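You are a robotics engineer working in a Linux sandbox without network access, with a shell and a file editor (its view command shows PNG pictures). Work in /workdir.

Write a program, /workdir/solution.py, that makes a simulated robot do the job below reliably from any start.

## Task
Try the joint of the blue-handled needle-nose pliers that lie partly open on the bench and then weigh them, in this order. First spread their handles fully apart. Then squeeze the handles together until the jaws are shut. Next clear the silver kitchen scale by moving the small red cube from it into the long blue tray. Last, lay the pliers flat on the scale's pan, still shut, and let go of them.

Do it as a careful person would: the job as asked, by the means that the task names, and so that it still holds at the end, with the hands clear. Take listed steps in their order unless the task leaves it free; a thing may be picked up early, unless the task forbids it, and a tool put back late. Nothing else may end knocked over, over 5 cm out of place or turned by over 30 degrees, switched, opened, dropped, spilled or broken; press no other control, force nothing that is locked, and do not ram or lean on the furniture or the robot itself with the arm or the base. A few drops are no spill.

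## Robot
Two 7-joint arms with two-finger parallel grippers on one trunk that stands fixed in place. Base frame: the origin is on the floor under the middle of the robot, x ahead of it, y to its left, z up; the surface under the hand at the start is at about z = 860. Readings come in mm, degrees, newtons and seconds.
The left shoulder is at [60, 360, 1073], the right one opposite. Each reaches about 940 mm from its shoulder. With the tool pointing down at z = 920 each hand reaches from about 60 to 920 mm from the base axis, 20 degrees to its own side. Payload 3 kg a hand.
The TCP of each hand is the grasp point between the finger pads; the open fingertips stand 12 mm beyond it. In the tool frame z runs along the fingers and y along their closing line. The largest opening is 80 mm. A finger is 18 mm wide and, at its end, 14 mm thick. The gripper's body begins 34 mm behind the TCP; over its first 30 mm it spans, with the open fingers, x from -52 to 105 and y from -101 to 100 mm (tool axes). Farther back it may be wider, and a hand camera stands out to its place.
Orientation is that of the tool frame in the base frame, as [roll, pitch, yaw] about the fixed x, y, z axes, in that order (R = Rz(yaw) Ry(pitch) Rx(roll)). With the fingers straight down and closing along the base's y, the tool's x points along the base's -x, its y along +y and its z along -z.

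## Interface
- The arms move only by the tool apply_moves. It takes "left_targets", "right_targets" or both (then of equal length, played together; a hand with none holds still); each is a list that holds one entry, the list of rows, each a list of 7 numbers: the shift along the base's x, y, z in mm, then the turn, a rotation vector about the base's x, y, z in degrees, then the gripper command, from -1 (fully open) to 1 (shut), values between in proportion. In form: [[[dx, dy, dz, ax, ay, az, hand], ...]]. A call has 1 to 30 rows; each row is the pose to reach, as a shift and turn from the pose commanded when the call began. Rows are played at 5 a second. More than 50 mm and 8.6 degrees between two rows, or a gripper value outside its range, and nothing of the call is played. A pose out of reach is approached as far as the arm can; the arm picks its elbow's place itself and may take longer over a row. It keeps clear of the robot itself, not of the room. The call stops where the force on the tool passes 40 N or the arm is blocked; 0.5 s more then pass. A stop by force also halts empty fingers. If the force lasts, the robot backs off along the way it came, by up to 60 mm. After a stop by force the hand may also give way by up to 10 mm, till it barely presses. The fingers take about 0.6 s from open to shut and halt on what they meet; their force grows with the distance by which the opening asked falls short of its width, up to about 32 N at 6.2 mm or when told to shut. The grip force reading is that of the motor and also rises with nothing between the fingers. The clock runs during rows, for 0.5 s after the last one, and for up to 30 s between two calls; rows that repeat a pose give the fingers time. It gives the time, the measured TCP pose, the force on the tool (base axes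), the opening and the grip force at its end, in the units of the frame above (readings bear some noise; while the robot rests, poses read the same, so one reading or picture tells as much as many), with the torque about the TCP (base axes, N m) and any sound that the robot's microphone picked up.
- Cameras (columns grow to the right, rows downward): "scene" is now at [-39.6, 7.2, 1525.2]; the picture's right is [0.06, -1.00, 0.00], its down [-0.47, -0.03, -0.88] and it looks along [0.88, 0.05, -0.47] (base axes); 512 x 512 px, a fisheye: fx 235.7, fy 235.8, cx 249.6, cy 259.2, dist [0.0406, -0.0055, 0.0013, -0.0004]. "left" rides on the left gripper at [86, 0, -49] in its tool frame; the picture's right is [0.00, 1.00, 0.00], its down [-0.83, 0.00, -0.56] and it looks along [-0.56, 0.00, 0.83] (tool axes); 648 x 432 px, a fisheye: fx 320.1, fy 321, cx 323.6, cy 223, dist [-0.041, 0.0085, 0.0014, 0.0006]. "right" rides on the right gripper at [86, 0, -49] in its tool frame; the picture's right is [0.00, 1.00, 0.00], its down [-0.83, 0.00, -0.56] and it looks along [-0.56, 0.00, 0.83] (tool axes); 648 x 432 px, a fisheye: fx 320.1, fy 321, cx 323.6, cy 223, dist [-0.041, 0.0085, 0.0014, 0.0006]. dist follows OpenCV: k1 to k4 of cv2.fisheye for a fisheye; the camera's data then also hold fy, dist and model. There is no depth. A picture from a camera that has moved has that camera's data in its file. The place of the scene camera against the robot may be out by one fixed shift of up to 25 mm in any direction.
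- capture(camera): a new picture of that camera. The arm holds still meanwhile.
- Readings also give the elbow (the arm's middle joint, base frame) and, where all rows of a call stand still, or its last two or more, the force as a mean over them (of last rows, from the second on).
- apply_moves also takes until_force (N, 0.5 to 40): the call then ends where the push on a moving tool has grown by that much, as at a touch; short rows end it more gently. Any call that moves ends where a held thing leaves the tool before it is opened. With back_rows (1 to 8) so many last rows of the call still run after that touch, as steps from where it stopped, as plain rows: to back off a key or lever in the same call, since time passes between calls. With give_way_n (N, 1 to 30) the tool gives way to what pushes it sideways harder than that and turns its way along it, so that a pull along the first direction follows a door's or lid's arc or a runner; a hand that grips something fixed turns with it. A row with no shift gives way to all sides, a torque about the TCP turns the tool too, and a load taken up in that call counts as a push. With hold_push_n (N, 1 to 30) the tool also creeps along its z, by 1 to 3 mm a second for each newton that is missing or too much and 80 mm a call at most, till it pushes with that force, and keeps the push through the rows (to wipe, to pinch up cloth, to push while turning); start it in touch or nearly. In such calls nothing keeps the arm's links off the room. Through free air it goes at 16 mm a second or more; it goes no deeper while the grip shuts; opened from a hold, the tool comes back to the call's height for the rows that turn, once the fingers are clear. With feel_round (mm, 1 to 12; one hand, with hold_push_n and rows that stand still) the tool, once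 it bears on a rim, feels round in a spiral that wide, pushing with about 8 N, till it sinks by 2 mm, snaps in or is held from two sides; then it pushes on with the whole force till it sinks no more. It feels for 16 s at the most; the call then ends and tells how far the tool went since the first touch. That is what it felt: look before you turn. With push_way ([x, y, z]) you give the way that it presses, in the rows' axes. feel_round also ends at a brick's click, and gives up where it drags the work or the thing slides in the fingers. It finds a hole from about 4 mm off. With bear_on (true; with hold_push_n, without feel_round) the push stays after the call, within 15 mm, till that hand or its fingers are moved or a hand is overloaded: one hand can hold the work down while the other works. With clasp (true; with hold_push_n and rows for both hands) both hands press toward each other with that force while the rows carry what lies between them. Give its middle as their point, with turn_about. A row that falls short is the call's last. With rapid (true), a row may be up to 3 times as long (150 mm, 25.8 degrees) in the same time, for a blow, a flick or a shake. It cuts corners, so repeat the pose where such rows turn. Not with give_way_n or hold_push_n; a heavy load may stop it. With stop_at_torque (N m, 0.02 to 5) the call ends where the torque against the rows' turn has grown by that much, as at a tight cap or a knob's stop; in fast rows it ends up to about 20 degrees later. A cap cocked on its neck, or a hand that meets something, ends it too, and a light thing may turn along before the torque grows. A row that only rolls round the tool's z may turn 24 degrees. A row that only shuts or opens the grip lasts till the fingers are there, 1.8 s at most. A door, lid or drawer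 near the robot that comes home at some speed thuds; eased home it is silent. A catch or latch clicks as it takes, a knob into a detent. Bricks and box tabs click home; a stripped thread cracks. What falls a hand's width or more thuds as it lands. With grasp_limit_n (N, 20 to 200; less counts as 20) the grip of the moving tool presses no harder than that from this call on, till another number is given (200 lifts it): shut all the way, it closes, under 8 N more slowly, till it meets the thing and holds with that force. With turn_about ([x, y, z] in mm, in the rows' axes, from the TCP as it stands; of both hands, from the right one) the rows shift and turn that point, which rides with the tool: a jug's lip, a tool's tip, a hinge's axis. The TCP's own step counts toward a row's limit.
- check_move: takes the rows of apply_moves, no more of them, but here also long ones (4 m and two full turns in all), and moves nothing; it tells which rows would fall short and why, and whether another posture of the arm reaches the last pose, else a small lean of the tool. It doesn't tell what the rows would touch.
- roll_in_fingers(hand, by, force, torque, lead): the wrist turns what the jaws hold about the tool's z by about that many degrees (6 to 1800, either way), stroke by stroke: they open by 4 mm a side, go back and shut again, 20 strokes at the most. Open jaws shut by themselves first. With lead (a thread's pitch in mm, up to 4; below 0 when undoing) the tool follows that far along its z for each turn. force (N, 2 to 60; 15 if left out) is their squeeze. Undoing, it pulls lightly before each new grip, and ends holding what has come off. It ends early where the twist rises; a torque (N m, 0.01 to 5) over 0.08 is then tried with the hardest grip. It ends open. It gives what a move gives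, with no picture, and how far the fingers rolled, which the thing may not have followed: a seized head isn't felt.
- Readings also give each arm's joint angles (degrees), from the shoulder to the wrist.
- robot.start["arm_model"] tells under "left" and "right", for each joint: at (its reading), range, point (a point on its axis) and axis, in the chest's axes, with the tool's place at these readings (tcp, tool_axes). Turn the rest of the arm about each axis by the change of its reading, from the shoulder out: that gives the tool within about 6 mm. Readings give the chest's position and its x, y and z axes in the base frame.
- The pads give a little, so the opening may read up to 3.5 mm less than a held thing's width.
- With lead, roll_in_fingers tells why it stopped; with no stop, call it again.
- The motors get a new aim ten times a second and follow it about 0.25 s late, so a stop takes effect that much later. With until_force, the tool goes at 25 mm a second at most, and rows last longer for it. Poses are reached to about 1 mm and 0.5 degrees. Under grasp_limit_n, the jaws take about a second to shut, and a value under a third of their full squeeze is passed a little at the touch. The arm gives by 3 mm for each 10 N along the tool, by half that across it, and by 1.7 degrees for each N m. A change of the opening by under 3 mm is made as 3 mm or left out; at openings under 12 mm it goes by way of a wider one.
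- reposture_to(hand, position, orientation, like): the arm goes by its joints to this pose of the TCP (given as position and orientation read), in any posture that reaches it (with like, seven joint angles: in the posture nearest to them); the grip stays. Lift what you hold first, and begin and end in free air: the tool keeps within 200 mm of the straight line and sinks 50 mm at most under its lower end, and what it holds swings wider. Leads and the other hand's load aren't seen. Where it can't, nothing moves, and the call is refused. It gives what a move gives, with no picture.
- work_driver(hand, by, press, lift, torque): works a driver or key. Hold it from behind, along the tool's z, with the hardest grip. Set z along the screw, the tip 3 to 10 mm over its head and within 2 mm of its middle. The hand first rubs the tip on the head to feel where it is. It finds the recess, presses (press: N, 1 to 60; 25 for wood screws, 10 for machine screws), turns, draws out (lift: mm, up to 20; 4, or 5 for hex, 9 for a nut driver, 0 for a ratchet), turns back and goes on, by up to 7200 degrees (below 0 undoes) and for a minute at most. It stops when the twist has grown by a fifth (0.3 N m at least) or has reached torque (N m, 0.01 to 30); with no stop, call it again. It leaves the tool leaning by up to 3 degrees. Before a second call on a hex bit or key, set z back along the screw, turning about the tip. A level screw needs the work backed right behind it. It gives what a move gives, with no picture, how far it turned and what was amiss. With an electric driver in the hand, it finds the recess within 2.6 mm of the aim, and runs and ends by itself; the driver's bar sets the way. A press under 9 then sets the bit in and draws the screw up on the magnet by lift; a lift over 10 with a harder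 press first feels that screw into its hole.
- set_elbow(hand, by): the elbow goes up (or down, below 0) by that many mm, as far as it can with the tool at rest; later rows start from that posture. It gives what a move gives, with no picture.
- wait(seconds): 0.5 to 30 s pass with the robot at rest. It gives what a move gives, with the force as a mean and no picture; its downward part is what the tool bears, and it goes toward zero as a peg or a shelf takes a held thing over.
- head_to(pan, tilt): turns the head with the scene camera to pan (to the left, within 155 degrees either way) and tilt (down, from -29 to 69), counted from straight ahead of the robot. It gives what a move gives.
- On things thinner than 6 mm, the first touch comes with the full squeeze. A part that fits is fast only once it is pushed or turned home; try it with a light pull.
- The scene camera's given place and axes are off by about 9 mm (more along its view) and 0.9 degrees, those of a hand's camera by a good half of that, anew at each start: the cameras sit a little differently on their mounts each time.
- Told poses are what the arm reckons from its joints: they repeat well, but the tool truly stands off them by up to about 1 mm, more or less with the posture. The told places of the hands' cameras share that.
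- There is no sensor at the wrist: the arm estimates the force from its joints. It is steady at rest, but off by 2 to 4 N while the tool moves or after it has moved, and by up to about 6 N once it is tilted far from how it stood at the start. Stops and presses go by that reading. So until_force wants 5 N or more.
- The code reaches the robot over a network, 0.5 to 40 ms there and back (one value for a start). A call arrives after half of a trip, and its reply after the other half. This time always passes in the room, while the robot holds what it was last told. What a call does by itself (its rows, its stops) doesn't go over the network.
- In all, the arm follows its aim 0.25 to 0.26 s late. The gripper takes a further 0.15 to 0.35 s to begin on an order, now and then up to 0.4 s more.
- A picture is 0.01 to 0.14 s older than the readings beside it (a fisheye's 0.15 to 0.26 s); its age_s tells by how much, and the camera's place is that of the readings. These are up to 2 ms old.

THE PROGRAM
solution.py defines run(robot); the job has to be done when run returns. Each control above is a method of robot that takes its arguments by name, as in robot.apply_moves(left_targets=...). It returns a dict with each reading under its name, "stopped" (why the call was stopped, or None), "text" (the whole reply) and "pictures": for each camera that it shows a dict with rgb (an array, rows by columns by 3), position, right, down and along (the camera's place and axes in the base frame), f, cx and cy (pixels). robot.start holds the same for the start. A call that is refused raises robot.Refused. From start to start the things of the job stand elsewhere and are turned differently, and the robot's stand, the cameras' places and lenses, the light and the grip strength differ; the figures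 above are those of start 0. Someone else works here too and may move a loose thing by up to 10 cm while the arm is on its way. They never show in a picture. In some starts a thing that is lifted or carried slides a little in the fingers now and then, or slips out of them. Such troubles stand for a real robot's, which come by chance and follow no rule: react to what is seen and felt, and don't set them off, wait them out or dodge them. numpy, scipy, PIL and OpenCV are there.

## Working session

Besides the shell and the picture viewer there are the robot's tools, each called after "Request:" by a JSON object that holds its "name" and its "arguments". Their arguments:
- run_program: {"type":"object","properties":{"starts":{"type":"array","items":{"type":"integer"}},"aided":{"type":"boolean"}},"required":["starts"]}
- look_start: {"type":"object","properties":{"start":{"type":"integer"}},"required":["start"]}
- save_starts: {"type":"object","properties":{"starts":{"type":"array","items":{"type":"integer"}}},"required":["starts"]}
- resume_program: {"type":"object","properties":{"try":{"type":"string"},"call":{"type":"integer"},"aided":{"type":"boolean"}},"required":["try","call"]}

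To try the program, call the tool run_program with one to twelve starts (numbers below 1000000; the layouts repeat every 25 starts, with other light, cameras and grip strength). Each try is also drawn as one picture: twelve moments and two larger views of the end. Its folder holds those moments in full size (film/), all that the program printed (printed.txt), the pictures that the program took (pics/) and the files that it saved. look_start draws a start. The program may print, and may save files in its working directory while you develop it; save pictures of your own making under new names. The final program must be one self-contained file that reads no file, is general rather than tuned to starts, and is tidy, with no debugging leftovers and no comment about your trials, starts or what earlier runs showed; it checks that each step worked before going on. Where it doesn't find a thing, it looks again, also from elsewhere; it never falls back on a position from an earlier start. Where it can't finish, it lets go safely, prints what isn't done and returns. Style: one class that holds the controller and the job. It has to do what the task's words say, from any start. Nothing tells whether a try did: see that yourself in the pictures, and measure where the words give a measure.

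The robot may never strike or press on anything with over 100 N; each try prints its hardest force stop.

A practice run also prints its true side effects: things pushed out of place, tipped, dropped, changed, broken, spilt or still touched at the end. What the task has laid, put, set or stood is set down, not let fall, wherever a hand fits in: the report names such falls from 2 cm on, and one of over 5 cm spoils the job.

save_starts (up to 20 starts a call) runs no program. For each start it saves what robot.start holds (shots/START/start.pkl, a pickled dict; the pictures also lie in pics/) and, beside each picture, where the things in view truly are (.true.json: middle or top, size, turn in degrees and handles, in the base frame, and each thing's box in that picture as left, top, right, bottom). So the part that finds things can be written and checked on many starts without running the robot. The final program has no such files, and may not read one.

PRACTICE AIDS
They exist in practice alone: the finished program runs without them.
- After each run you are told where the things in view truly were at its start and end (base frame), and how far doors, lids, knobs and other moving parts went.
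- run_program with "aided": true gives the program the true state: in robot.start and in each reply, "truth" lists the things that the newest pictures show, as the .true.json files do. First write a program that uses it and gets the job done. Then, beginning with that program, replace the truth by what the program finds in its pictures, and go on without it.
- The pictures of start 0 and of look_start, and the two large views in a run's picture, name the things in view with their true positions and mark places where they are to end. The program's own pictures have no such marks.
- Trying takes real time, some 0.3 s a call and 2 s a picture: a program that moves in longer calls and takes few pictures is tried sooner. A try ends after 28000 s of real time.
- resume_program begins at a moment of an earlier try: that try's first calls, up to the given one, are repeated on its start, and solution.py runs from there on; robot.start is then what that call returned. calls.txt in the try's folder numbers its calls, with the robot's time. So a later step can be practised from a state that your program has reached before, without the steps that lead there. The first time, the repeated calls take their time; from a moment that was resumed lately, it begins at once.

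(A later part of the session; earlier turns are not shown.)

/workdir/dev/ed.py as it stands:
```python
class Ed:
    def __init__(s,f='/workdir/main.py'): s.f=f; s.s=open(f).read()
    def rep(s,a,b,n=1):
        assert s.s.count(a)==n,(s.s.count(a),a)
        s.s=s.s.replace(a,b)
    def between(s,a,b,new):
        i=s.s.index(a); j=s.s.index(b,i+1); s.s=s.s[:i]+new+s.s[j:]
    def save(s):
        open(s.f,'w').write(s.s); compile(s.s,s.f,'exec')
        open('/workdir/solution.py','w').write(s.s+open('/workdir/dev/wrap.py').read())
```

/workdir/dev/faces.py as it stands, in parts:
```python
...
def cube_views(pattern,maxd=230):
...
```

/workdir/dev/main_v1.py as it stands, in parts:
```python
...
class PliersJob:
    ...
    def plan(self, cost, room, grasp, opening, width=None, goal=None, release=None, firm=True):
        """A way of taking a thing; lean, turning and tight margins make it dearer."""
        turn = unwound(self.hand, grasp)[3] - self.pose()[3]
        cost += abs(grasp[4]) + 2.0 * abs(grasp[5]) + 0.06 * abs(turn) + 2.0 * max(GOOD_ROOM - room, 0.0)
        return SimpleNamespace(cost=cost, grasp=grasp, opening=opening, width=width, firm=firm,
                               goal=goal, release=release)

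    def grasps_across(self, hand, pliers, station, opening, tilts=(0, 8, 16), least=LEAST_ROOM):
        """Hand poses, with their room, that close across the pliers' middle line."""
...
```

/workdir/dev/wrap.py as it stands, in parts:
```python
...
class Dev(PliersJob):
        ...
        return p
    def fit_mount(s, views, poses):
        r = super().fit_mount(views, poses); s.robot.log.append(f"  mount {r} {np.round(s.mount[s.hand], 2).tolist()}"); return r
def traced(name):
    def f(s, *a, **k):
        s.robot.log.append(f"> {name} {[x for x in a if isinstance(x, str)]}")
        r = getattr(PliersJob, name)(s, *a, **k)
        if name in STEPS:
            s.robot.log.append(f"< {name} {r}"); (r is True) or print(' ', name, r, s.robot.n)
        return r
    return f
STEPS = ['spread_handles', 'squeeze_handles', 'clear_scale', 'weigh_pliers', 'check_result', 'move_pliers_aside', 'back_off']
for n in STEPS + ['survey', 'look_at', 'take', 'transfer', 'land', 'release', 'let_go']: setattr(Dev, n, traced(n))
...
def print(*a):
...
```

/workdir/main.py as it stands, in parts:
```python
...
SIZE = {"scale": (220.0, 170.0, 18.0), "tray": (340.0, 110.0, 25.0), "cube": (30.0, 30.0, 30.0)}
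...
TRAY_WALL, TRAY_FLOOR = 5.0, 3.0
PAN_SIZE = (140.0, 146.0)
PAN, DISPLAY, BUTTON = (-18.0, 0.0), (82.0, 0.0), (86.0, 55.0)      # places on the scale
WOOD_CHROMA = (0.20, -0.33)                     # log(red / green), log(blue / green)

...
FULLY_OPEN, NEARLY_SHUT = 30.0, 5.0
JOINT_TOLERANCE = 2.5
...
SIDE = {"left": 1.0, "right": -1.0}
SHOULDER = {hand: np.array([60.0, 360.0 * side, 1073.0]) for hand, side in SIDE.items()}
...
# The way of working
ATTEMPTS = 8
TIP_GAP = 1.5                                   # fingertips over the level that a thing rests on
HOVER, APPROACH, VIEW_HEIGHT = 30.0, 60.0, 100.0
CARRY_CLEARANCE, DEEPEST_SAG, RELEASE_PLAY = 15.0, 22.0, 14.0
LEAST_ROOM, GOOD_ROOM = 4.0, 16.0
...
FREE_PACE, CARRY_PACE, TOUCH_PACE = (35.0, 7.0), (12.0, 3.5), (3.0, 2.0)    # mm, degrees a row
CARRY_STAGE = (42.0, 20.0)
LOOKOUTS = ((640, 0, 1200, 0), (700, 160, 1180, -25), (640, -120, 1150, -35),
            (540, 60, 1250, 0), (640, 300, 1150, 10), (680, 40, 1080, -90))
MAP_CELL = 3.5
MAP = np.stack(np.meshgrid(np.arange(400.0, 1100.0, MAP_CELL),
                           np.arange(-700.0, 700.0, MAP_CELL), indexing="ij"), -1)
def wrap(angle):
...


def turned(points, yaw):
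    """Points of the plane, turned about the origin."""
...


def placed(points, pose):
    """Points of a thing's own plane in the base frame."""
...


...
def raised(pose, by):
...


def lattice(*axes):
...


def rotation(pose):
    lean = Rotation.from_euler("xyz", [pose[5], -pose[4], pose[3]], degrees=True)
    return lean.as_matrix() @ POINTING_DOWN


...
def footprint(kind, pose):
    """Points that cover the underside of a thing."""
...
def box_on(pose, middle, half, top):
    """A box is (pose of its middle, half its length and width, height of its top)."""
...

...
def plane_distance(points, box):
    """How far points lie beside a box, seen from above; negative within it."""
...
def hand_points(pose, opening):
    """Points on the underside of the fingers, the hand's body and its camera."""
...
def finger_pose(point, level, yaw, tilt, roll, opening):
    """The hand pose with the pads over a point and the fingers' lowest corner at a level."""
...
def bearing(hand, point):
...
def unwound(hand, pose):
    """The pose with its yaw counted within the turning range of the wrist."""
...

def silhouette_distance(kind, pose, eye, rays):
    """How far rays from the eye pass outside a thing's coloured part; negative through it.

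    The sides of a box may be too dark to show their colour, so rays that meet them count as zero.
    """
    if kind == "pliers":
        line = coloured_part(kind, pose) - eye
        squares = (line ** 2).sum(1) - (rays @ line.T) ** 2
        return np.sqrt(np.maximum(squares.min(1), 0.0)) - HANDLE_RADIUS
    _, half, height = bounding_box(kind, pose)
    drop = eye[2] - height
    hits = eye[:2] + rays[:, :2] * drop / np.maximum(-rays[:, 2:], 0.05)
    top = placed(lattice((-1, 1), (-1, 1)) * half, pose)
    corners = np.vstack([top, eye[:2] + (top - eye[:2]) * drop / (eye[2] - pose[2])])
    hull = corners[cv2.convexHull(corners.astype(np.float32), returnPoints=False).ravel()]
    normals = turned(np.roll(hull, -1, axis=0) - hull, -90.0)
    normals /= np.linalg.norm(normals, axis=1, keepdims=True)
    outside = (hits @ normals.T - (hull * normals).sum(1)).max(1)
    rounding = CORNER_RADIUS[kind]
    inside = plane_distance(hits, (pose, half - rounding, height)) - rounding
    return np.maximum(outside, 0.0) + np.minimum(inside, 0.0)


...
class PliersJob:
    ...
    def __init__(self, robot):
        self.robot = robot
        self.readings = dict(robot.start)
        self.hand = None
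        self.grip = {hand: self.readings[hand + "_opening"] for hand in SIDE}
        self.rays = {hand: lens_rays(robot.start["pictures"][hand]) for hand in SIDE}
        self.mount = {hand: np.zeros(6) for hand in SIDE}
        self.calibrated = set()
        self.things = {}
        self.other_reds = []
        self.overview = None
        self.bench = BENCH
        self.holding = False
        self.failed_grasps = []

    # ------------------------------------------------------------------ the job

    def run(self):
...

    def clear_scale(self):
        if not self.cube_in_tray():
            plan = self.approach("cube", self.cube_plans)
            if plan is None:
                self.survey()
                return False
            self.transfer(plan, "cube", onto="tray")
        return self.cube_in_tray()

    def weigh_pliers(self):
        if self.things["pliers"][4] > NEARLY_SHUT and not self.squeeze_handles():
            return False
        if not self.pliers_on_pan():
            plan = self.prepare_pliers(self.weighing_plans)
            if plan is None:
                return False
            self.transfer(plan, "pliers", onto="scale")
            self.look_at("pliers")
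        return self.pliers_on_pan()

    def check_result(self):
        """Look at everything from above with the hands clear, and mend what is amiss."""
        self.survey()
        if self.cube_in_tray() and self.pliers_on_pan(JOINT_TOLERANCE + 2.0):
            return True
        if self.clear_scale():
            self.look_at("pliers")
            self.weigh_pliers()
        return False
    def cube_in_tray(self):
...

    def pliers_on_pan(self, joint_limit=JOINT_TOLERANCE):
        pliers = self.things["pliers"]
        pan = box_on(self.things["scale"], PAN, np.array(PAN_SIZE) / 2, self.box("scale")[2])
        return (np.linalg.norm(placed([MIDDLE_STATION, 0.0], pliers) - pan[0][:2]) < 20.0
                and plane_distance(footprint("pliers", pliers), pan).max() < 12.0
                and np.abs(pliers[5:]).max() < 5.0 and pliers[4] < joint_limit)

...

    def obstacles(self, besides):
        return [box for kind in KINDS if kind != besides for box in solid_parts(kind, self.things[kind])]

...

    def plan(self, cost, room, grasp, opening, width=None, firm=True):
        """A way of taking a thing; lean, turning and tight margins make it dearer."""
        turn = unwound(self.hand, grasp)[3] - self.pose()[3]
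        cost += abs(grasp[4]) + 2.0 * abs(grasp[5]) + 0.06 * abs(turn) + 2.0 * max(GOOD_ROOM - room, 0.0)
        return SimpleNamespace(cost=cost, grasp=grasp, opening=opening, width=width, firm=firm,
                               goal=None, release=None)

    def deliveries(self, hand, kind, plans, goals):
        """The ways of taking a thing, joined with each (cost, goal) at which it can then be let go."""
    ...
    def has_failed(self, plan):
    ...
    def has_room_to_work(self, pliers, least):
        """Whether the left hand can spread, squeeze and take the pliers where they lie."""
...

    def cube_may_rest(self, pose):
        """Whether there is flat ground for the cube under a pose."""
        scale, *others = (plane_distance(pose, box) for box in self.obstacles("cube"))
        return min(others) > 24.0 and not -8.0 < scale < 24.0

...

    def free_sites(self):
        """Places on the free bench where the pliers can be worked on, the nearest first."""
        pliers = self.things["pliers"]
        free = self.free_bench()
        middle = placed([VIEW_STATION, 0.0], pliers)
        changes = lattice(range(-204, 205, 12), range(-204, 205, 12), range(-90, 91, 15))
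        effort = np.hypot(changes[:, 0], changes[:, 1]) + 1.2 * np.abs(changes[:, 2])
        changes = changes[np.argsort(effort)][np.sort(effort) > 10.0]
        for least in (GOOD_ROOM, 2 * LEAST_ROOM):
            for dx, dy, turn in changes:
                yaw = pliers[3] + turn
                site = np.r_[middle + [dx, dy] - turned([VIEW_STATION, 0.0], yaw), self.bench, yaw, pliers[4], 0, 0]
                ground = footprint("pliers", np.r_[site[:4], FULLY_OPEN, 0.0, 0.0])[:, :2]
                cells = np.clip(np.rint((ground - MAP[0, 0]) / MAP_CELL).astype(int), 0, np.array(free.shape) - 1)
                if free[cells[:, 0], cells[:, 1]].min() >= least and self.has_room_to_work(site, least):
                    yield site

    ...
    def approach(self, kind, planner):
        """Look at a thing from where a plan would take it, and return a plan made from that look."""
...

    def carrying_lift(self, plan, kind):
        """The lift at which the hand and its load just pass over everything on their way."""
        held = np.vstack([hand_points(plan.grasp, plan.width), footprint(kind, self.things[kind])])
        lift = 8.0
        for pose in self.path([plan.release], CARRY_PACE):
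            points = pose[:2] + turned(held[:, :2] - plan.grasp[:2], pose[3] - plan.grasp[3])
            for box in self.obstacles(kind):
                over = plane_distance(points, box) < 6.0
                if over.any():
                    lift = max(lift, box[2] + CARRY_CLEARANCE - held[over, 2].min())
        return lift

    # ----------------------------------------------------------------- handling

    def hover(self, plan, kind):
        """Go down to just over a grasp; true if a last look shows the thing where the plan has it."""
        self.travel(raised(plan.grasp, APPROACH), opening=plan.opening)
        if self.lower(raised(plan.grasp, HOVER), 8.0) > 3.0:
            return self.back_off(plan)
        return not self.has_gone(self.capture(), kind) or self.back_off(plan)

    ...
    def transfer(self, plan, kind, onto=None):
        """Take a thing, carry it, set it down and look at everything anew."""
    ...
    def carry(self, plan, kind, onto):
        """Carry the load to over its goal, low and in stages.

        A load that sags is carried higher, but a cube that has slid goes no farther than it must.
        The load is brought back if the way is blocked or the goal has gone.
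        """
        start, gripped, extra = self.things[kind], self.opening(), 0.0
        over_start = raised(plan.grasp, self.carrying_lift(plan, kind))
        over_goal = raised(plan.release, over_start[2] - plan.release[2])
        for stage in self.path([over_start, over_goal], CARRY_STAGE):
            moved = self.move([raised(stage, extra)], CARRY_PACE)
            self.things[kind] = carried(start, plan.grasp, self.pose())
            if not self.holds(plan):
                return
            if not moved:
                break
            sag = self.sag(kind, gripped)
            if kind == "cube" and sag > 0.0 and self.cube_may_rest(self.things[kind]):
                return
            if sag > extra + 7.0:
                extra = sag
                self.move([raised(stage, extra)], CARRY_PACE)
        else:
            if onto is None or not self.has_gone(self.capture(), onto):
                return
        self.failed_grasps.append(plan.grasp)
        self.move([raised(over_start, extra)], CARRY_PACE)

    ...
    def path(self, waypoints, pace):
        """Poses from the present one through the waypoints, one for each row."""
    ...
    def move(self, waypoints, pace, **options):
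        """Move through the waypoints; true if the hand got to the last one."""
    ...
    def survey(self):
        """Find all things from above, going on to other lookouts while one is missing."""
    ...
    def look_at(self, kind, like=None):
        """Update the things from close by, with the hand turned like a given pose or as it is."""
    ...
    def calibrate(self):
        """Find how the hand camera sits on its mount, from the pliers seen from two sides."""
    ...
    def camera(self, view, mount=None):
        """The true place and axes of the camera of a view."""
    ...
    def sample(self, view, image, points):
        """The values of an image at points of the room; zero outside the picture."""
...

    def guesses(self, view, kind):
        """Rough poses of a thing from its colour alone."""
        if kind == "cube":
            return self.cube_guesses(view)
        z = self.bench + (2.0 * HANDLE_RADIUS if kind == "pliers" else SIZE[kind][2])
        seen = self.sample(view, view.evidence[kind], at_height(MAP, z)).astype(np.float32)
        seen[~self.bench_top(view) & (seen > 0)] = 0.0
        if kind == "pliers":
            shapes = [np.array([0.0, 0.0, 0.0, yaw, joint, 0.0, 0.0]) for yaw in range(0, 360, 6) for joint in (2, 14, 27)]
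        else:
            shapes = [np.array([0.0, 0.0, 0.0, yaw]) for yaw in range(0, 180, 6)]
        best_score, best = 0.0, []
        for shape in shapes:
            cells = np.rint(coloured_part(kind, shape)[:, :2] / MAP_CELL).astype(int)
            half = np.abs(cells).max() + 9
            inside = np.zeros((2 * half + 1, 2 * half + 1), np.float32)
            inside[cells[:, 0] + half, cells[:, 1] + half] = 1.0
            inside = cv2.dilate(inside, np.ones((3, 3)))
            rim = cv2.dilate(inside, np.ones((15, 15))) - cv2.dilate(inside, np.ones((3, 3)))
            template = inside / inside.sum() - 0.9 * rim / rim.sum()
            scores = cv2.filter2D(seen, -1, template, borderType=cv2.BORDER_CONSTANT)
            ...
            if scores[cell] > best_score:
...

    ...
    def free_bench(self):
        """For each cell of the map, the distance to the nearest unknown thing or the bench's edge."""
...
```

View /tmp/a.png

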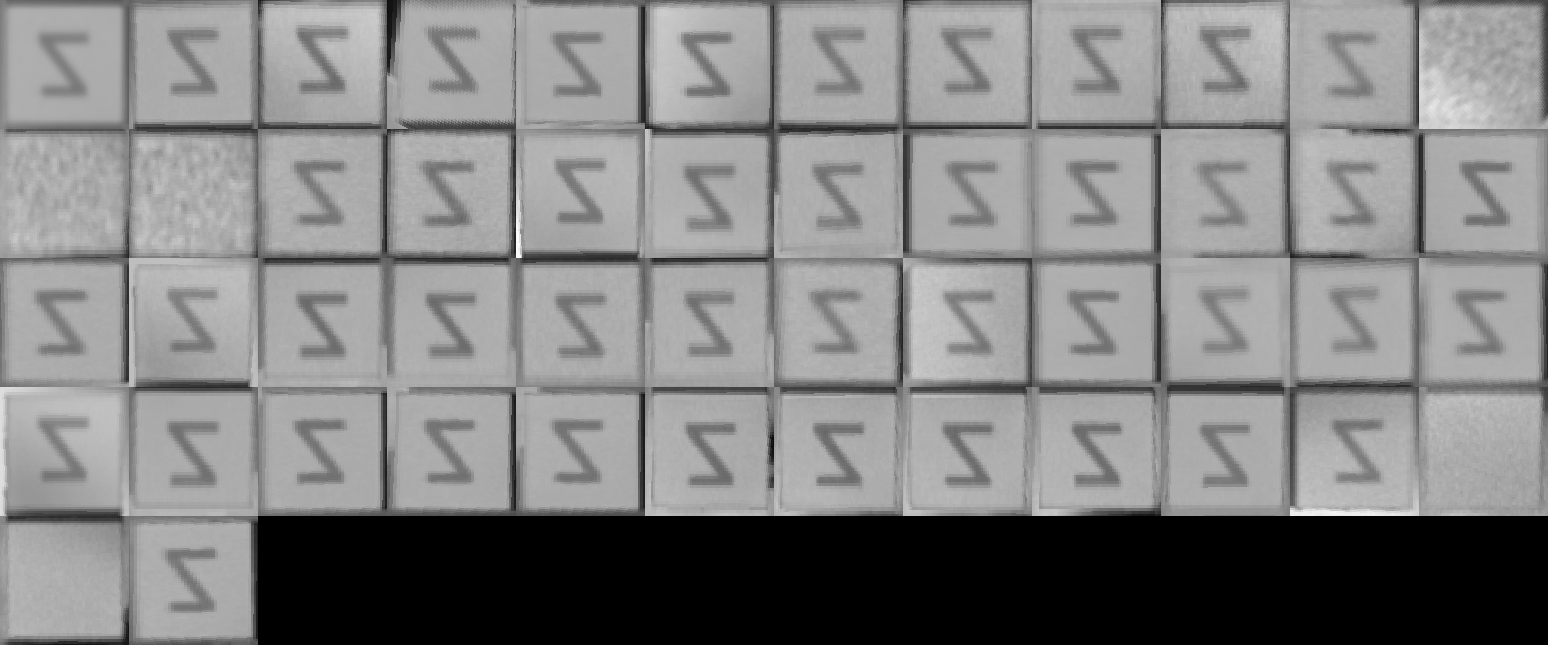

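```bash
cd /workdir && cat > /tmp/e.py <<'E'
import sys; sys.path.insert(0,'dev')
from ed import Ed
e=Ed()
e.rep('''WOOD_CHROMA =''','''CUBE_LETTER = ((-5.2, 7.0), (5.2, 7.0), (-5.2, -7.0), (5.2, -7.0))   # the Z on the cube's top
WOOD_CHROMA =''')
e.rep("ATTEMPTS = 8\n","ATTEMPTS, RIGHTING_ATTEMPTS = 24, 10\n")
e.rep('''CARRY_STAGE = (42.0, 20.0)
''','''CARRY_STAGE = (42.0, 20.0)
ROLLING_TILTS = (25.0, -45.0)
''')
e.rep('''def rotation(pose):''','''def on_map(values, points):
    cells = np.clip(np.rint((points[..., :2] - MAP[0, 0]) / MAP_CELL).astype(int), 0, np.array(values.shape) - 1)
    return values[cells[..., 0], cells[..., 1]]


def rotation(pose):''')
e.rep('''def silhouette_distance(kind, pose, eye, rays):''','''def letter_likeness(shade):
    """How well a face, given in half millimetres, shows the cube's letter, upright or on its side."""
    def strokes(image):
        return cv2.GaussianBlur(image, (0, 0), 1.2) - cv2.GaussianBlur(image, (0, 0), 5.0)

    line = np.rint(20.0 + 2.0 * np.array(CUBE_LETTER)).astype(np.int32)
    letter = strokes(cv2.polylines(np.ones((41, 41), np.float32), [line], False, 0.0, 3))
    face = strokes(shade.astype(np.float32))
    return max(cv2.matchTemplate(face, np.rot90(letter, turns), cv2.TM_CCOEFF_NORMED).max() for turns in (0, 1))


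def silhouette_distance(kind, pose, eye, rays):''')
e.rep('''        self.failed_grasps = []

''','''        self.failed_grasps = []
        self.rightings = 0

''')
e.between('''    def clear_scale(self):''','''    def weigh_pliers(self):''','''    def clear_scale(self):
        """Move the cube into the tray; if it has tumbled on the way, stand it up again first."""
        if not self.cube_upright():
            self.rightings += 1
            if self.rightings <= RIGHTING_ATTEMPTS:
                self.stand_cube_up()
                return False
            print("Not done: stand the tumbled cube upright")
        if self.cube_in_tray():
            return True
        if not self.move_cube(self.tray_plans, onto="tray"):
            self.survey()
        return False

    def stand_cube_up(self):
        """Roll the cube by a quarter turn on the pan, or else first bring it there."""
        self.orient_cube()
        if not self.move_cube(self.rolling_plans):
            self.move_cube(self.pan_plans)

    def move_cube(self, planner, onto=None):
        """Try the best plan of a planner; false if there is none."""
        plan = self.approach("cube", planner)
        if plan is not None:
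            self.transfer(plan, "cube", onto)
        return plan is not None

''')
e.rep('''    def pliers_on_pan(self, joint_limit=JOINT_TOLERANCE):
        pliers = self.things["pliers"]
        pan = box_on(self.things["scale"], PAN, np.array(PAN_SIZE) / 2, self.box("scale")[2])
''','''    def cube_upright(self):
        view = self.look_at("cube")
        return view is None or self.letter_on(view, self.things["cube"][3], 0.0) > 0.5

    def pliers_on_pan(self, joint_limit=JOINT_TOLERANCE):
        pliers, pan = self.things["pliers"], self.pan()
''')
e.rep('''    def obstacles(self, besides):''','''    def pan(self):
        return box_on(self.things["scale"], PAN, np.array(PAN_SIZE) / 2, self.box("scale")[2])

    def obstacles(self, besides):''')
e.rep('''    def plan(self, cost, room, grasp, opening, width=None, firm=True):''','''    def plan(self, cost, room, grasp, opening, width=None, firm=True, goal=None, release=None):''')
e.rep("goal=None, release=None)\n\n    def deliveries","goal=goal, release=release)\n\n    def deliveries")
e.between('''    def cube_may_rest(self, pose):''','''    def free_sites(self):''','''    def cube_may_rest(self, points):
        """Whether there is flat ground for the cube under points."""
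        scale, *others = (plane_distance(points, box) for box in self.obstacles("cube"))
        return (np.min(others, axis=0) > 24.0) & ((scale < -8.0) | (scale > 24.0))

    def smoothest_way(self, start, end):
        """The cost and the sideways bend of the cube's best way between two places.

        It should lead over flat ground, away from the bench's edge, where a fall would do no harm.
        """
        free, shoulder = self.free_bench(), SHOULDER[self.hand][:2]
        bends = lattice(range(-150, 151, 25), range(-150, 151, 25))
        corners = (start + end) / 2 + bends
        reach = max(np.linalg.norm(place - shoulder) for place in (start, end))
        barred = (on_map(free, corners) < 70.0) | (np.linalg.norm(corners - shoulder, axis=1) > reach)
        costs = np.where(barred & bends.any(1), np.inf, 0.0)
        for place in (start, end):
            legs = np.linspace(place, corners, 50)
            uneven = ~self.cube_may_rest(legs) | (on_map(free, legs) < 70.0)
            costs += np.linalg.norm(corners - place, axis=1) * (0.05 + 0.4 * uneven.mean(0))
        return costs.min(), bends[costs.argmin()]

    def cube_deliveries(self, hand, goals):
        """Where something lies close by, the cube is taken higher up, askew or with less play."""
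        cube, width, boxes, plans = self.things["cube"], SIZE["cube"][0], self.obstacles("cube"), []
        for face, askew, tilt, play, gap in product(range(0, 360, 90), (0, 22, -22), range(-40, 41, 10),
                                                    (28.0, 12.0), (6.0, 14.0, 20.0)):
            opening = width * np.abs(turned([1.0, 0.0], askew)).sum() + play
            grasp = finger_pose(cube, cube[2] + gap, cube[3] + face + askew, tilt, 0.0, opening)
            room = self.room(hand, grasp, opening, boxes)
            if room >= 2.0:
                plans.append(self.plan(2.0 * abs(askew) + 3.0 * gap - play, room, grasp, opening, width))
        return islice(self.deliveries(hand, "cube", plans, goals), 300)

    def tray_plans(self, hand):
        cube, tray, goals = self.things["cube"], self.things["tray"], []
        for along in range(-120, 121, 30):
            place = placed([along, 0.0], tray)
            cost = 0.002 * along ** 2 + self.smoothest_way(cube[:2], place)[0]
            goals += [(cost, np.r_[place, tray[2] + TRAY_FLOOR, cube[3] + turn]) for turn in range(-150, 181, 30)]
        return self.cube_deliveries(hand, goals)

    def rolling_plans(self, hand, cube=None):
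        """Take a cube on the pan and lean the hand over, so that the side toward its yaw comes up."""
        cube = self.things["cube"] if cube is None else cube
        if plane_distance(cube, self.pan()) > -20.0 or not self.cube_may_rest(cube):
            return
        width, boxes = SIZE["cube"][0], self.obstacles("cube")
        opening = width + 28.0
        for yaw, tilts in ((cube[3] + 180.0, ROLLING_TILTS), (cube[3], ROLLING_TILTS[::-1])):
            grasp, release = (finger_pose(cube, cube[2] + 6.0, yaw, tilt, 0.0, opening) for tilt in tilts)
            room = min(self.room(hand, pose, opening, boxes) for pose in (grasp, release))
            if room >= LEAST_ROOM:
                yield self.plan(0.0, room, grasp, opening, width, goal=cube, release=release)

    def pan_plans(self, hand):
        """Set the cube on the pan, turned so that it can be rolled there."""
        middle, _, top = self.pan()
        poses = [np.r_[placed([x, y], middle), top, yaw]
                 for x, y, yaw in product((0, 35, -35), (0, 35, -35), range(0, 360, 15))]
        goals = [(plan.cost, pose) for pose in poses for plan in self.rolling_plans(hand, pose)
                 if not self.has_failed(plan)]
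        return self.cube_deliveries(hand, goals)

''')
e.rep('''                ground = footprint("pliers", np.r_[site[:4], FULLY_OPEN, 0.0, 0.0])[:, :2]
                cells = np.clip(np.rint((ground - MAP[0, 0]) / MAP_CELL).astype(int), 0, np.array(free.shape) - 1)
                if free[cells[:, 0], cells[:, 1]].min() >= least and self.has_room_to_work(site, least):
''','''                ground = footprint("pliers", np.r_[site[:4], FULLY_OPEN, 0.0, 0.0])
                if on_map(free, ground).min() >= least and self.has_room_to_work(site, least):
''')
e.between('''    def carrying_lift(self, plan, kind):''','''    # ----------------------------------------------------------------- handling''','''    def carrying_way(self, plan, kind):
        """Hand poses from over the grasp to over the release, just high enough to pass over everything."""
        way = np.linspace(unwound(self.hand, plan.grasp), unwound(self.hand, plan.release), 3)
        if kind == "cube":
            way[1, :2] += self.smoothest_way(self.things[kind][:2], plan.goal[:2])[1]
        held = np.vstack([hand_points(plan.grasp, plan.width), footprint(kind, self.things[kind])])
        lift = 8.0
        for pose in self.path(way, CARRY_PACE):
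            points = pose[:2] + turned(held[:, :2] - plan.grasp[:2], pose[3] - plan.grasp[3])
            for box in self.obstacles(kind):
                over = plane_distance(points, box) < 6.0
                if over.any():
                    lift = max(lift, box[2] + CARRY_CLEARANCE - held[over, 2].min())
        way[:, 2] = plan.grasp[2] + lift
        return way

''')
e.rep('''        over_start = raised(plan.grasp, self.carrying_lift(plan, kind))
        over_goal = raised(plan.release, over_start[2] - plan.release[2])
        for stage in self.path([over_start, over_goal], CARRY_STAGE):''','''        way = self.carrying_way(plan, kind)
        for stage in self.path(way, CARRY_STAGE):''')
e.rep("self.move([raised(over_start, extra)], CARRY_PACE)","self.move([raised(way[0], extra)], CARRY_PACE)")
e.rep('''    def guesses(self, view, kind):''','''    def orient_cube(self):
        """Look round a tumbled cube and point its yaw to the side that is most like its lettered top."""
        sides = []
        for turn in (90.0, 0.0, -90.0, -180.0):
            yaw = bearing(self.hand, self.things["cube"]) + SIDE[self.hand] * turn
            view = self.look_at("cube", np.array([0.0, 0.0, 0.0, yaw, 8.0, 0.0]))
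            for side in self.things["cube"][3] + np.arange(0.0, 360.0, 90.0):
                sides.append((0.0 if view is None else self.letter_on(view, side, 90.0), side))
        self.things["cube"][3] += 90.0 * round(wrap(max(sides)[1] - self.things["cube"][3]) / 90.0)

    def letter_on(self, view, yaw, lean):
        """How well the cube's top (lean 0) or its side toward yaw (lean 90) shows the letter."""
        half, steps = SIZE["cube"][0] / 2, np.arange(-12.5, 13.0, 0.5)
        face = Rotation.from_euler("yz", [lean, yaw], degrees=True).as_matrix()
        middle = self.things["cube"][:3] + [0.0, 0.0, half] + half * face[:, 2]
        sight = self.camera(view)[0] - middle
        if sight @ face[:, 2] < 0.25 * np.linalg.norm(sight):
            return 0.0
        points = middle + np.stack(np.meshgrid(steps, steps), -1) @ face[:, :2].T
        return letter_likeness(np.log(self.sample(view, view.picture["rgb"][..., 0], points) + 5.0))

    def guesses(self, view, kind):''')
e.save()
E
python /tmp/e.py && cat > dev/letters.py <<'E'
import sys; sys.path.insert(0,'dev')
from faces import *
tops=[];sides=[]
for d,v,j,view in cube_views(sys.argv[1:],330):
    c=j.things['cube']; t=j.letter_on(view,c[3],0.0); s=[j.letter_on(view,c[3]+k,90.0) for k in (0,90,180,270)]
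    dist=np.linalg.norm(c[:3]-np.asarray(view.picture['position']))
    tops.append((round(float(t),2),d,v['n'],int(dist))); sides.append((round(float(max(s)),2),d,v['n']))
tops.sort(); sides.sort(); print(len(tops)); print(tops[:22]); print(sides[-12:])
E
python dev/letters.py '010_*' '011_*' '015_*' '016_*'
```

```text
49
[(0.17, '010_start3', 96, 185), (0.17, '016_start40', 108, 179), (0.19, '016_start40', 125, 179), (0.21, '010_start3', 75, 180), (0.34, '010_start3', 78, 185), (0.88, '015_start18', 53, 184), (0.88, '015_start18', 63, 182), (0.88, '016_start31', 143, 181), (0.89, '011_start12', 53, 185), (0.89, '015_start1', 63, 183), (0.89, '015_start5', 74, 181), (0.89, '015_start5', 84, 182), (0.89, '016_start31', 98, 181), (0.9, '010_start17', 72, 184), (0.9, '010_start2', 89, 185), (0.9, '011_start11', 53, 184), (0.9, '011_start3', 71, 182), (0.9, '015_start13', 53, 181), (0.9, '015_start15', 84, 179), (0.9, '016_start31', 113, 182), (0.9, '016_start31', 128, 182), (0.9, '016_start38', 53, 183)]
[(0.23, '011_start3', 53), (0.24, '010_start16', 74), (0.24, '010_start16', 95), (0.25, '010_start10', 97), (0.25, '015_start15', 84), (0.25, '015_start18', 53), (0.28, '015_start4', 53), (0.28, '016_start31', 113), (0.29, '010_start3', 75), (0.32, '010_start16', 10), (0.33, '015_start0', 53), (0.35, '016_start40', 108)]
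```

```bash
cd /workdir && sed -i 's/self.letter_on(view, self.things\["cube"\]\[3\], 0.0) > 0.5$/self.letter_on(view, self.things["cube"][3], 0.0) > 0.55/' main.py && python - <<'E'
s=open('dev/wrap.py').read()
s=s.replace("    def fit_mount(s, views, poses):","""    def letter_on(s, view, yaw, lean):
        r = super().letter_on(view, yaw, lean)
        if r: s.robot.log.append(f"  letter yaw {wrap(yaw):.0f} lean {lean} {r:.2f} tilt {s.robot.raw.get('test cube', {}).get('tilt')}")
        return r
    def fit_mount(s, views, poses):""")
s=s.replace("'move_pliers_aside', 'back_off']","'move_pliers_aside', 'back_off', 'stand_cube_up']")
s=s.replace("(r is True) or print(' ', name, r, s.robot.n)","(r is True) or (r is False and name == 'clear_scale') or print(' ', name, r, s.robot.n)")
open('dev/wrap.py','w').write(s)
E
cat > dev/inject2.py <<'E'


# ---- cube-only test with a deliberately tipped cube (development only)
class Dev(Dev):
    def spread_handles(s):
        s.survey(); s.calibrate(); return True
    def squeeze_handles(s):
        s.look_at('cube')
        for _ in range(4):
            if s.move_cube(s.rolling_plans):
                if not s.cube_upright(): break
            else: s.move_cube(s.pan_plans)
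        print('  tipped', s.robot.n, s.robot.raw.get('test cube', {}).get('tilt'))
        return True
    def weigh_pliers(s): return True
    def check_result(s): print('  rightings', s.rightings); return True
E
cat main.py dev/wrap.py dev/inject2.py > solution.py; python -c "import solution"
```

```text
(no output)
```

Request:
{"name": "run_program", "arguments": {"starts": [50,51,54], "aided": true}}

```text
start 50: the program ran to its end; ended at 183 s after 114 calls; force stops 0; side effects: none; picture: runs/017_start50/film.png
truly, at the start (base frame, mm): pliers handle middle [715.0, 46.0, 865.0], turned to 11.6 degrees (shut 0.0, open 30.0); test cube middle [712.0, 270.0, 893.0], turned 34.0 degrees; parts tray top [720.0, -115.0, 863.0], turned 180.0 degrees; needle-nose pliers middle [736.0, 21.0, 865.0], turned -152.0 degrees; kitchen scale pan top [700.0, 212.0, 878.0], turned 180.0 degrees; kitchen scale tare button middle [645.0, 316.0, 879.0], slid to -0.0 (shut 0.0, open 2.0); kitchen scale middle [700.0, 230.0, 869.0], turned 180.0 degrees; parts tray middle [720.0, -115.0, 872.0], turned 180.0 degrees; hex driver middle [829.0, 430.0, 866.0], turned 180.0 degrees; failed print middle [830.0, -281.0, 871.0], turned 180.0 degrees; exhaust switch middle [637.0, -629.0, 1174.0], turned to -12.0 degrees (shut -12.0, open 12.0); dryer dial middle [891.0, -200.0, 887.0], turned to -50.0 degrees (shut -50.0, open 50.0)
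truly, at the end (base frame, mm): pliers handle middle [715.0, 46.0, 865.0], turned to 11.6 degrees (shut 0.0, open 30.0); test cube middle [660.0, -116.0, 879.0], turned 15.0 degrees; parts tray top [720.0, -115.0, 863.0], turned 180.0 degrees; needle-nose pliers middle [736.0, 21.0, 865.0], turned -152.0 degrees; kitchen scale pan top [700.0, 212.0, 878.0], turned 180.0 degrees; parts tray middle [720.0, -115.0, 872.0], turned 180.0 degrees; failed print middle [850.0, 0.0, 871.0], turned 180.0 degrees; failed print middle [830.0, -281.0, 871.0], turned 180.0 degrees; dryer dial middle [891.0, -200.0, 887.0], turned to -50.0 degrees (shut -50.0, open 50.0); fresh desiccant sachet middle [830.0, -390.0, 868.0]; meter dial middle [464.0, -755.0, 1038.0], turned to 0.0 degrees (shut -60.0, open 60.0); kitchen scale middle [700.0, 230.0, 869.0], turned 180.0 degrees; top tool cabinet drawer middle [694.0, -180.0, 602.0], slid to 0.0 (shut 0.0, open 375.0); dryer start button middle [919.0, -370.0, 912.0], slid to -0.0 (shut 0.0, open 3.0); multimeter middle [464.0, -776.0, 1022.0], turned 178.0 degrees; plain carton middle [479.0, -767.0, 971.0], turned -140.0 degrees
truly, parts that move: pliers handle turns from 0 (shut) to 30 (open) degrees: 11.6 at the start, 11.6 to 11.6 on the way, 11.6 at the end; kitchen scale tare button slides from 0 (shut) to 2 (open) mm: -0 at the start, -0 to -0 on the way, -0 at the end; exhaust switch turns from -12 (shut) to 12 (open) degrees: -12 at the start, -12 to -12 on the way, -12 at the end; dryer dial turns from -50 (shut) to 50 (open) degrees: -50 at the start, -50 to -50 on the way, -50 at the end; meter dial turns from -60 (shut) to 60 (open) degrees: 0 at the start, 0 to 0 on the way, 0 at the end; top tool cabinet drawer slides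 from 0 (shut) to 375 (open) mm: 0 at the start, 0 to 0 on the way, 0 at the end; dryer start button slides from 0 (shut) to 3 (open) mm: -0 at the start, -0 to -0 on the way, -0 at the end
  tipped 51 90
  stand_cube_up None 83
  rightings 1

start 51: the program ran to its end; ended at 189 s after 117 calls; force stops 0; side effects: none; picture: runs/017_start51/film.png
truly, at the start (base frame, mm): pliers handle middle [754.0, -19.0, 865.0], turned to 11.6 degrees (shut 0.0, open 30.0); test cube middle [838.0, 132.0, 893.0], turned -80.0 degrees; parts tray top [795.0, -221.0, 863.0], turned -178.0 degrees; needle-nose pliers middle [773.0, -46.0, 865.0], turned -156.0 degrees; kitchen scale pan top [800.0, 162.0, 878.0], turned 180.0 degrees; parts tray middle [795.0, -221.0, 872.0], turned -178.0 degrees; kitchen scale tare button middle [745.0, 266.0, 879.0], slid to -0.0 (shut 0.0, open 2.0); kitchen scale middle [800.0, 180.0, 869.0], turned 180.0 degrees; failed print middle [931.0, -330.0, 871.0], turned -180.0 degrees; hex driver middle [928.0, 380.0, 866.0], turned 180.0 degrees; dryer dial middle [991.0, -250.0, 887.0], turned to -50.0 degrees (shut -50.0, open 50.0); fresh desiccant sachet middle [930.0, -440.0, 868.0]
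truly, at the end (base frame, mm): pliers handle middle [754.0, -19.0, 865.0], turned to 11.6 degrees (shut 0.0, open 30.0); test cube middle [677.0, -223.0, 879.0], turned -16.0 degrees; parts tray top [795.0, -221.0, 863.0], turned -177.0 degrees; needle-nose pliers middle [773.0, -46.0, 865.0], turned -156.0 degrees; kitchen scale pan top [800.0, 162.0, 878.0], turned -180.0 degrees; parts tray middle [795.0, -221.0, 872.0], turned -177.0 degrees; failed print middle [931.0, -330.0, 871.0], turned -180.0 degrees; failed print middle [950.0, -50.0, 871.0], turned 180.0 degrees; dryer dial middle [991.0, -250.0, 887.0], turned to -50.0 degrees (shut -50.0, open 50.0); top tool cabinet drawer middle [795.0, -230.0, 602.0], slid to 0.0 (shut 0.0, open 375.0); fresh desiccant sachet middle [930.0, -440.0, 868.0]; meter dial middle [564.0, -805.0, 1038.0], turned to 0.0 degrees (shut -60.0, open 60.0); kitchen scale middle [800.0, 180.0, 869.0], turned -180.0 degrees; multimeter middle [565.0, -826.0, 1022.0], turned 178.0 degrees
truly, parts that move: pliers handle turns from 0 (shut) to 30 (open) degrees: 11.6 at the start, 11.6 to 11.6 on the way, 11.6 at the end; kitchen scale tare button slides from 0 (shut) to 2 (open) mm: -0 at the start, -0 to -0 on the way, -0 at the end; dryer dial turns from -50 (shut) to 50 (open) degrees: -50 at the start, -50 to -50 on the way, -50 at the end; top tool cabinet drawer slides from 0 (shut) to 375 (open) mm: 0 at the start, 0 to 0 on the way, 0 at the end; exhaust switch turns from -12 (shut) to 12 (open) degrees: -12 at the start, -12 to -12 on the way, -12 at the end; meter dial turns from -60 (shut) to 60 (open) degrees: 0 at the start, 0 to 0 on the way, 0 at the end; dryer start button slides from 0 (shut) to 3 (open) mm: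 -0 at the start, -0 to -0 on the way, -0 at the end; second tool cabinet drawer slides from 0 (shut) to 375 (open) mm: 0 at the start, 0 to 0 on the way, 0 at the end
  tipped 53 90
  stand_cube_up None 84
  rightings 1

start 54: the program ran to its end; ended at 203 s after 128 calls; force stops 0; side effects: none; picture: runs/017_start54/film.png
truly, at the start (base frame, mm): pliers handle middle [670.0, -52.0, 865.0], turned to 11.6 degrees (shut 0.0, open 30.0); test cube middle [688.0, 107.0, 893.0], turned 144.0 degrees; parts tray top [699.0, -239.0, 863.0], turned -15.0 degrees; needle-nose pliers middle [689.0, -80.0, 865.0], turned -156.0 degrees; kitchen scale pan top [750.0, 112.0, 878.0], turned 180.0 degrees; kitchen scale tare button middle [695.0, 216.0, 879.0], slid to -0.0 (shut 0.0, open 2.0); kitchen scale middle [750.0, 130.0, 869.0], turned 180.0 degrees; parts tray middle [699.0, -239.0, 872.0], turned -15.0 degrees; hex driver middle [879.0, 330.0, 866.0], turned 180.0 degrees; ball bearing middle [880.0, 430.0, 863.0], turned 180.0 degrees; ball bearing middle [880.0, 470.0, 863.0], turned 180.0 degrees; printed wheel middle [950.0, 460.0, 866.0], turned 180.0 degrees
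truly, at the end (base frame, mm): pliers handle middle [670.0, -52.0, 865.0], turned to 11.6 degrees (shut 0.0, open 30.0); test cube middle [670.0, -230.0, 879.0], turned 166.0 degrees; parts tray top [699.0, -239.0, 863.0], turned -15.0 degrees; needle-nose pliers middle [689.0, -80.0, 865.0], turned -156.0 degrees; kitchen scale pan top [750.0, 112.0, 878.0], turned 180.0 degrees; parts tray middle [699.0, -239.0, 872.0], turned -15.0 degrees; failed print middle [900.0, -100.0, 871.0], turned 180.0 degrees; failed print middle [880.0, -381.0, 871.0], turned 180.0 degrees; dryer dial middle [941.0, -300.0, 887.0], turned to -50.0 degrees (shut -50.0, open 50.0); kitchen scale middle [750.0, 130.0, 869.0], turned 180.0 degrees; exhaust switch middle [687.0, -729.0, 1174.0], turned to -12.0 degrees (shut -12.0, open 12.0); top tool cabinet drawer middle [744.0, -280.0, 602.0], slid to 0.0 (shut 0.0, open 375.0); fresh desiccant sachet middle [880.0, -490.0, 868.0]; kitchen scale tare button middle [695.0, 216.0, 879.0], slid to -0.0 (shut 0.0, open 2.0)
truly, parts that move: pliers handle turns from 0 (shut) to 30 (open) degrees: 11.6 at the start, 11.6 to 11.6 on the way, 11.6 at the end; kitchen scale tare button slides from 0 (shut) to 2 (open) mm: -0 at the start, -0 to -0 on the way, -0 at the end; meter dial turns from -60 (shut) to 60 (open) degrees: 0 at the start, 0 to 0 on the way, 0 at the end; dryer dial turns from -50 (shut) to 50 (open) degrees: -50 at the start, -50 to -50 on the way, -50 at the end; top tool cabinet drawer slides from 0 (shut) to 375 (open) mm: 0 at the start, 0 to 0 on the way, 0 at the end; second tool cabinet drawer slides from 0 (shut) to 375 (open) mm: 0 at the start, 0 to 0 on the way, 0 at the end; dryer start button slides from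 0 (shut) to 3 (open) mm: -0 at the start, -0 to -0 on the way, -0 at the end; exhaust switch turns from -12 (shut) to 12 (open) degrees: -12 at the start, -12 to -12 on the way, -12 at the end
  back_off False 19
  tipped 63 90
  stand_cube_up None 94
  rightings 1
```

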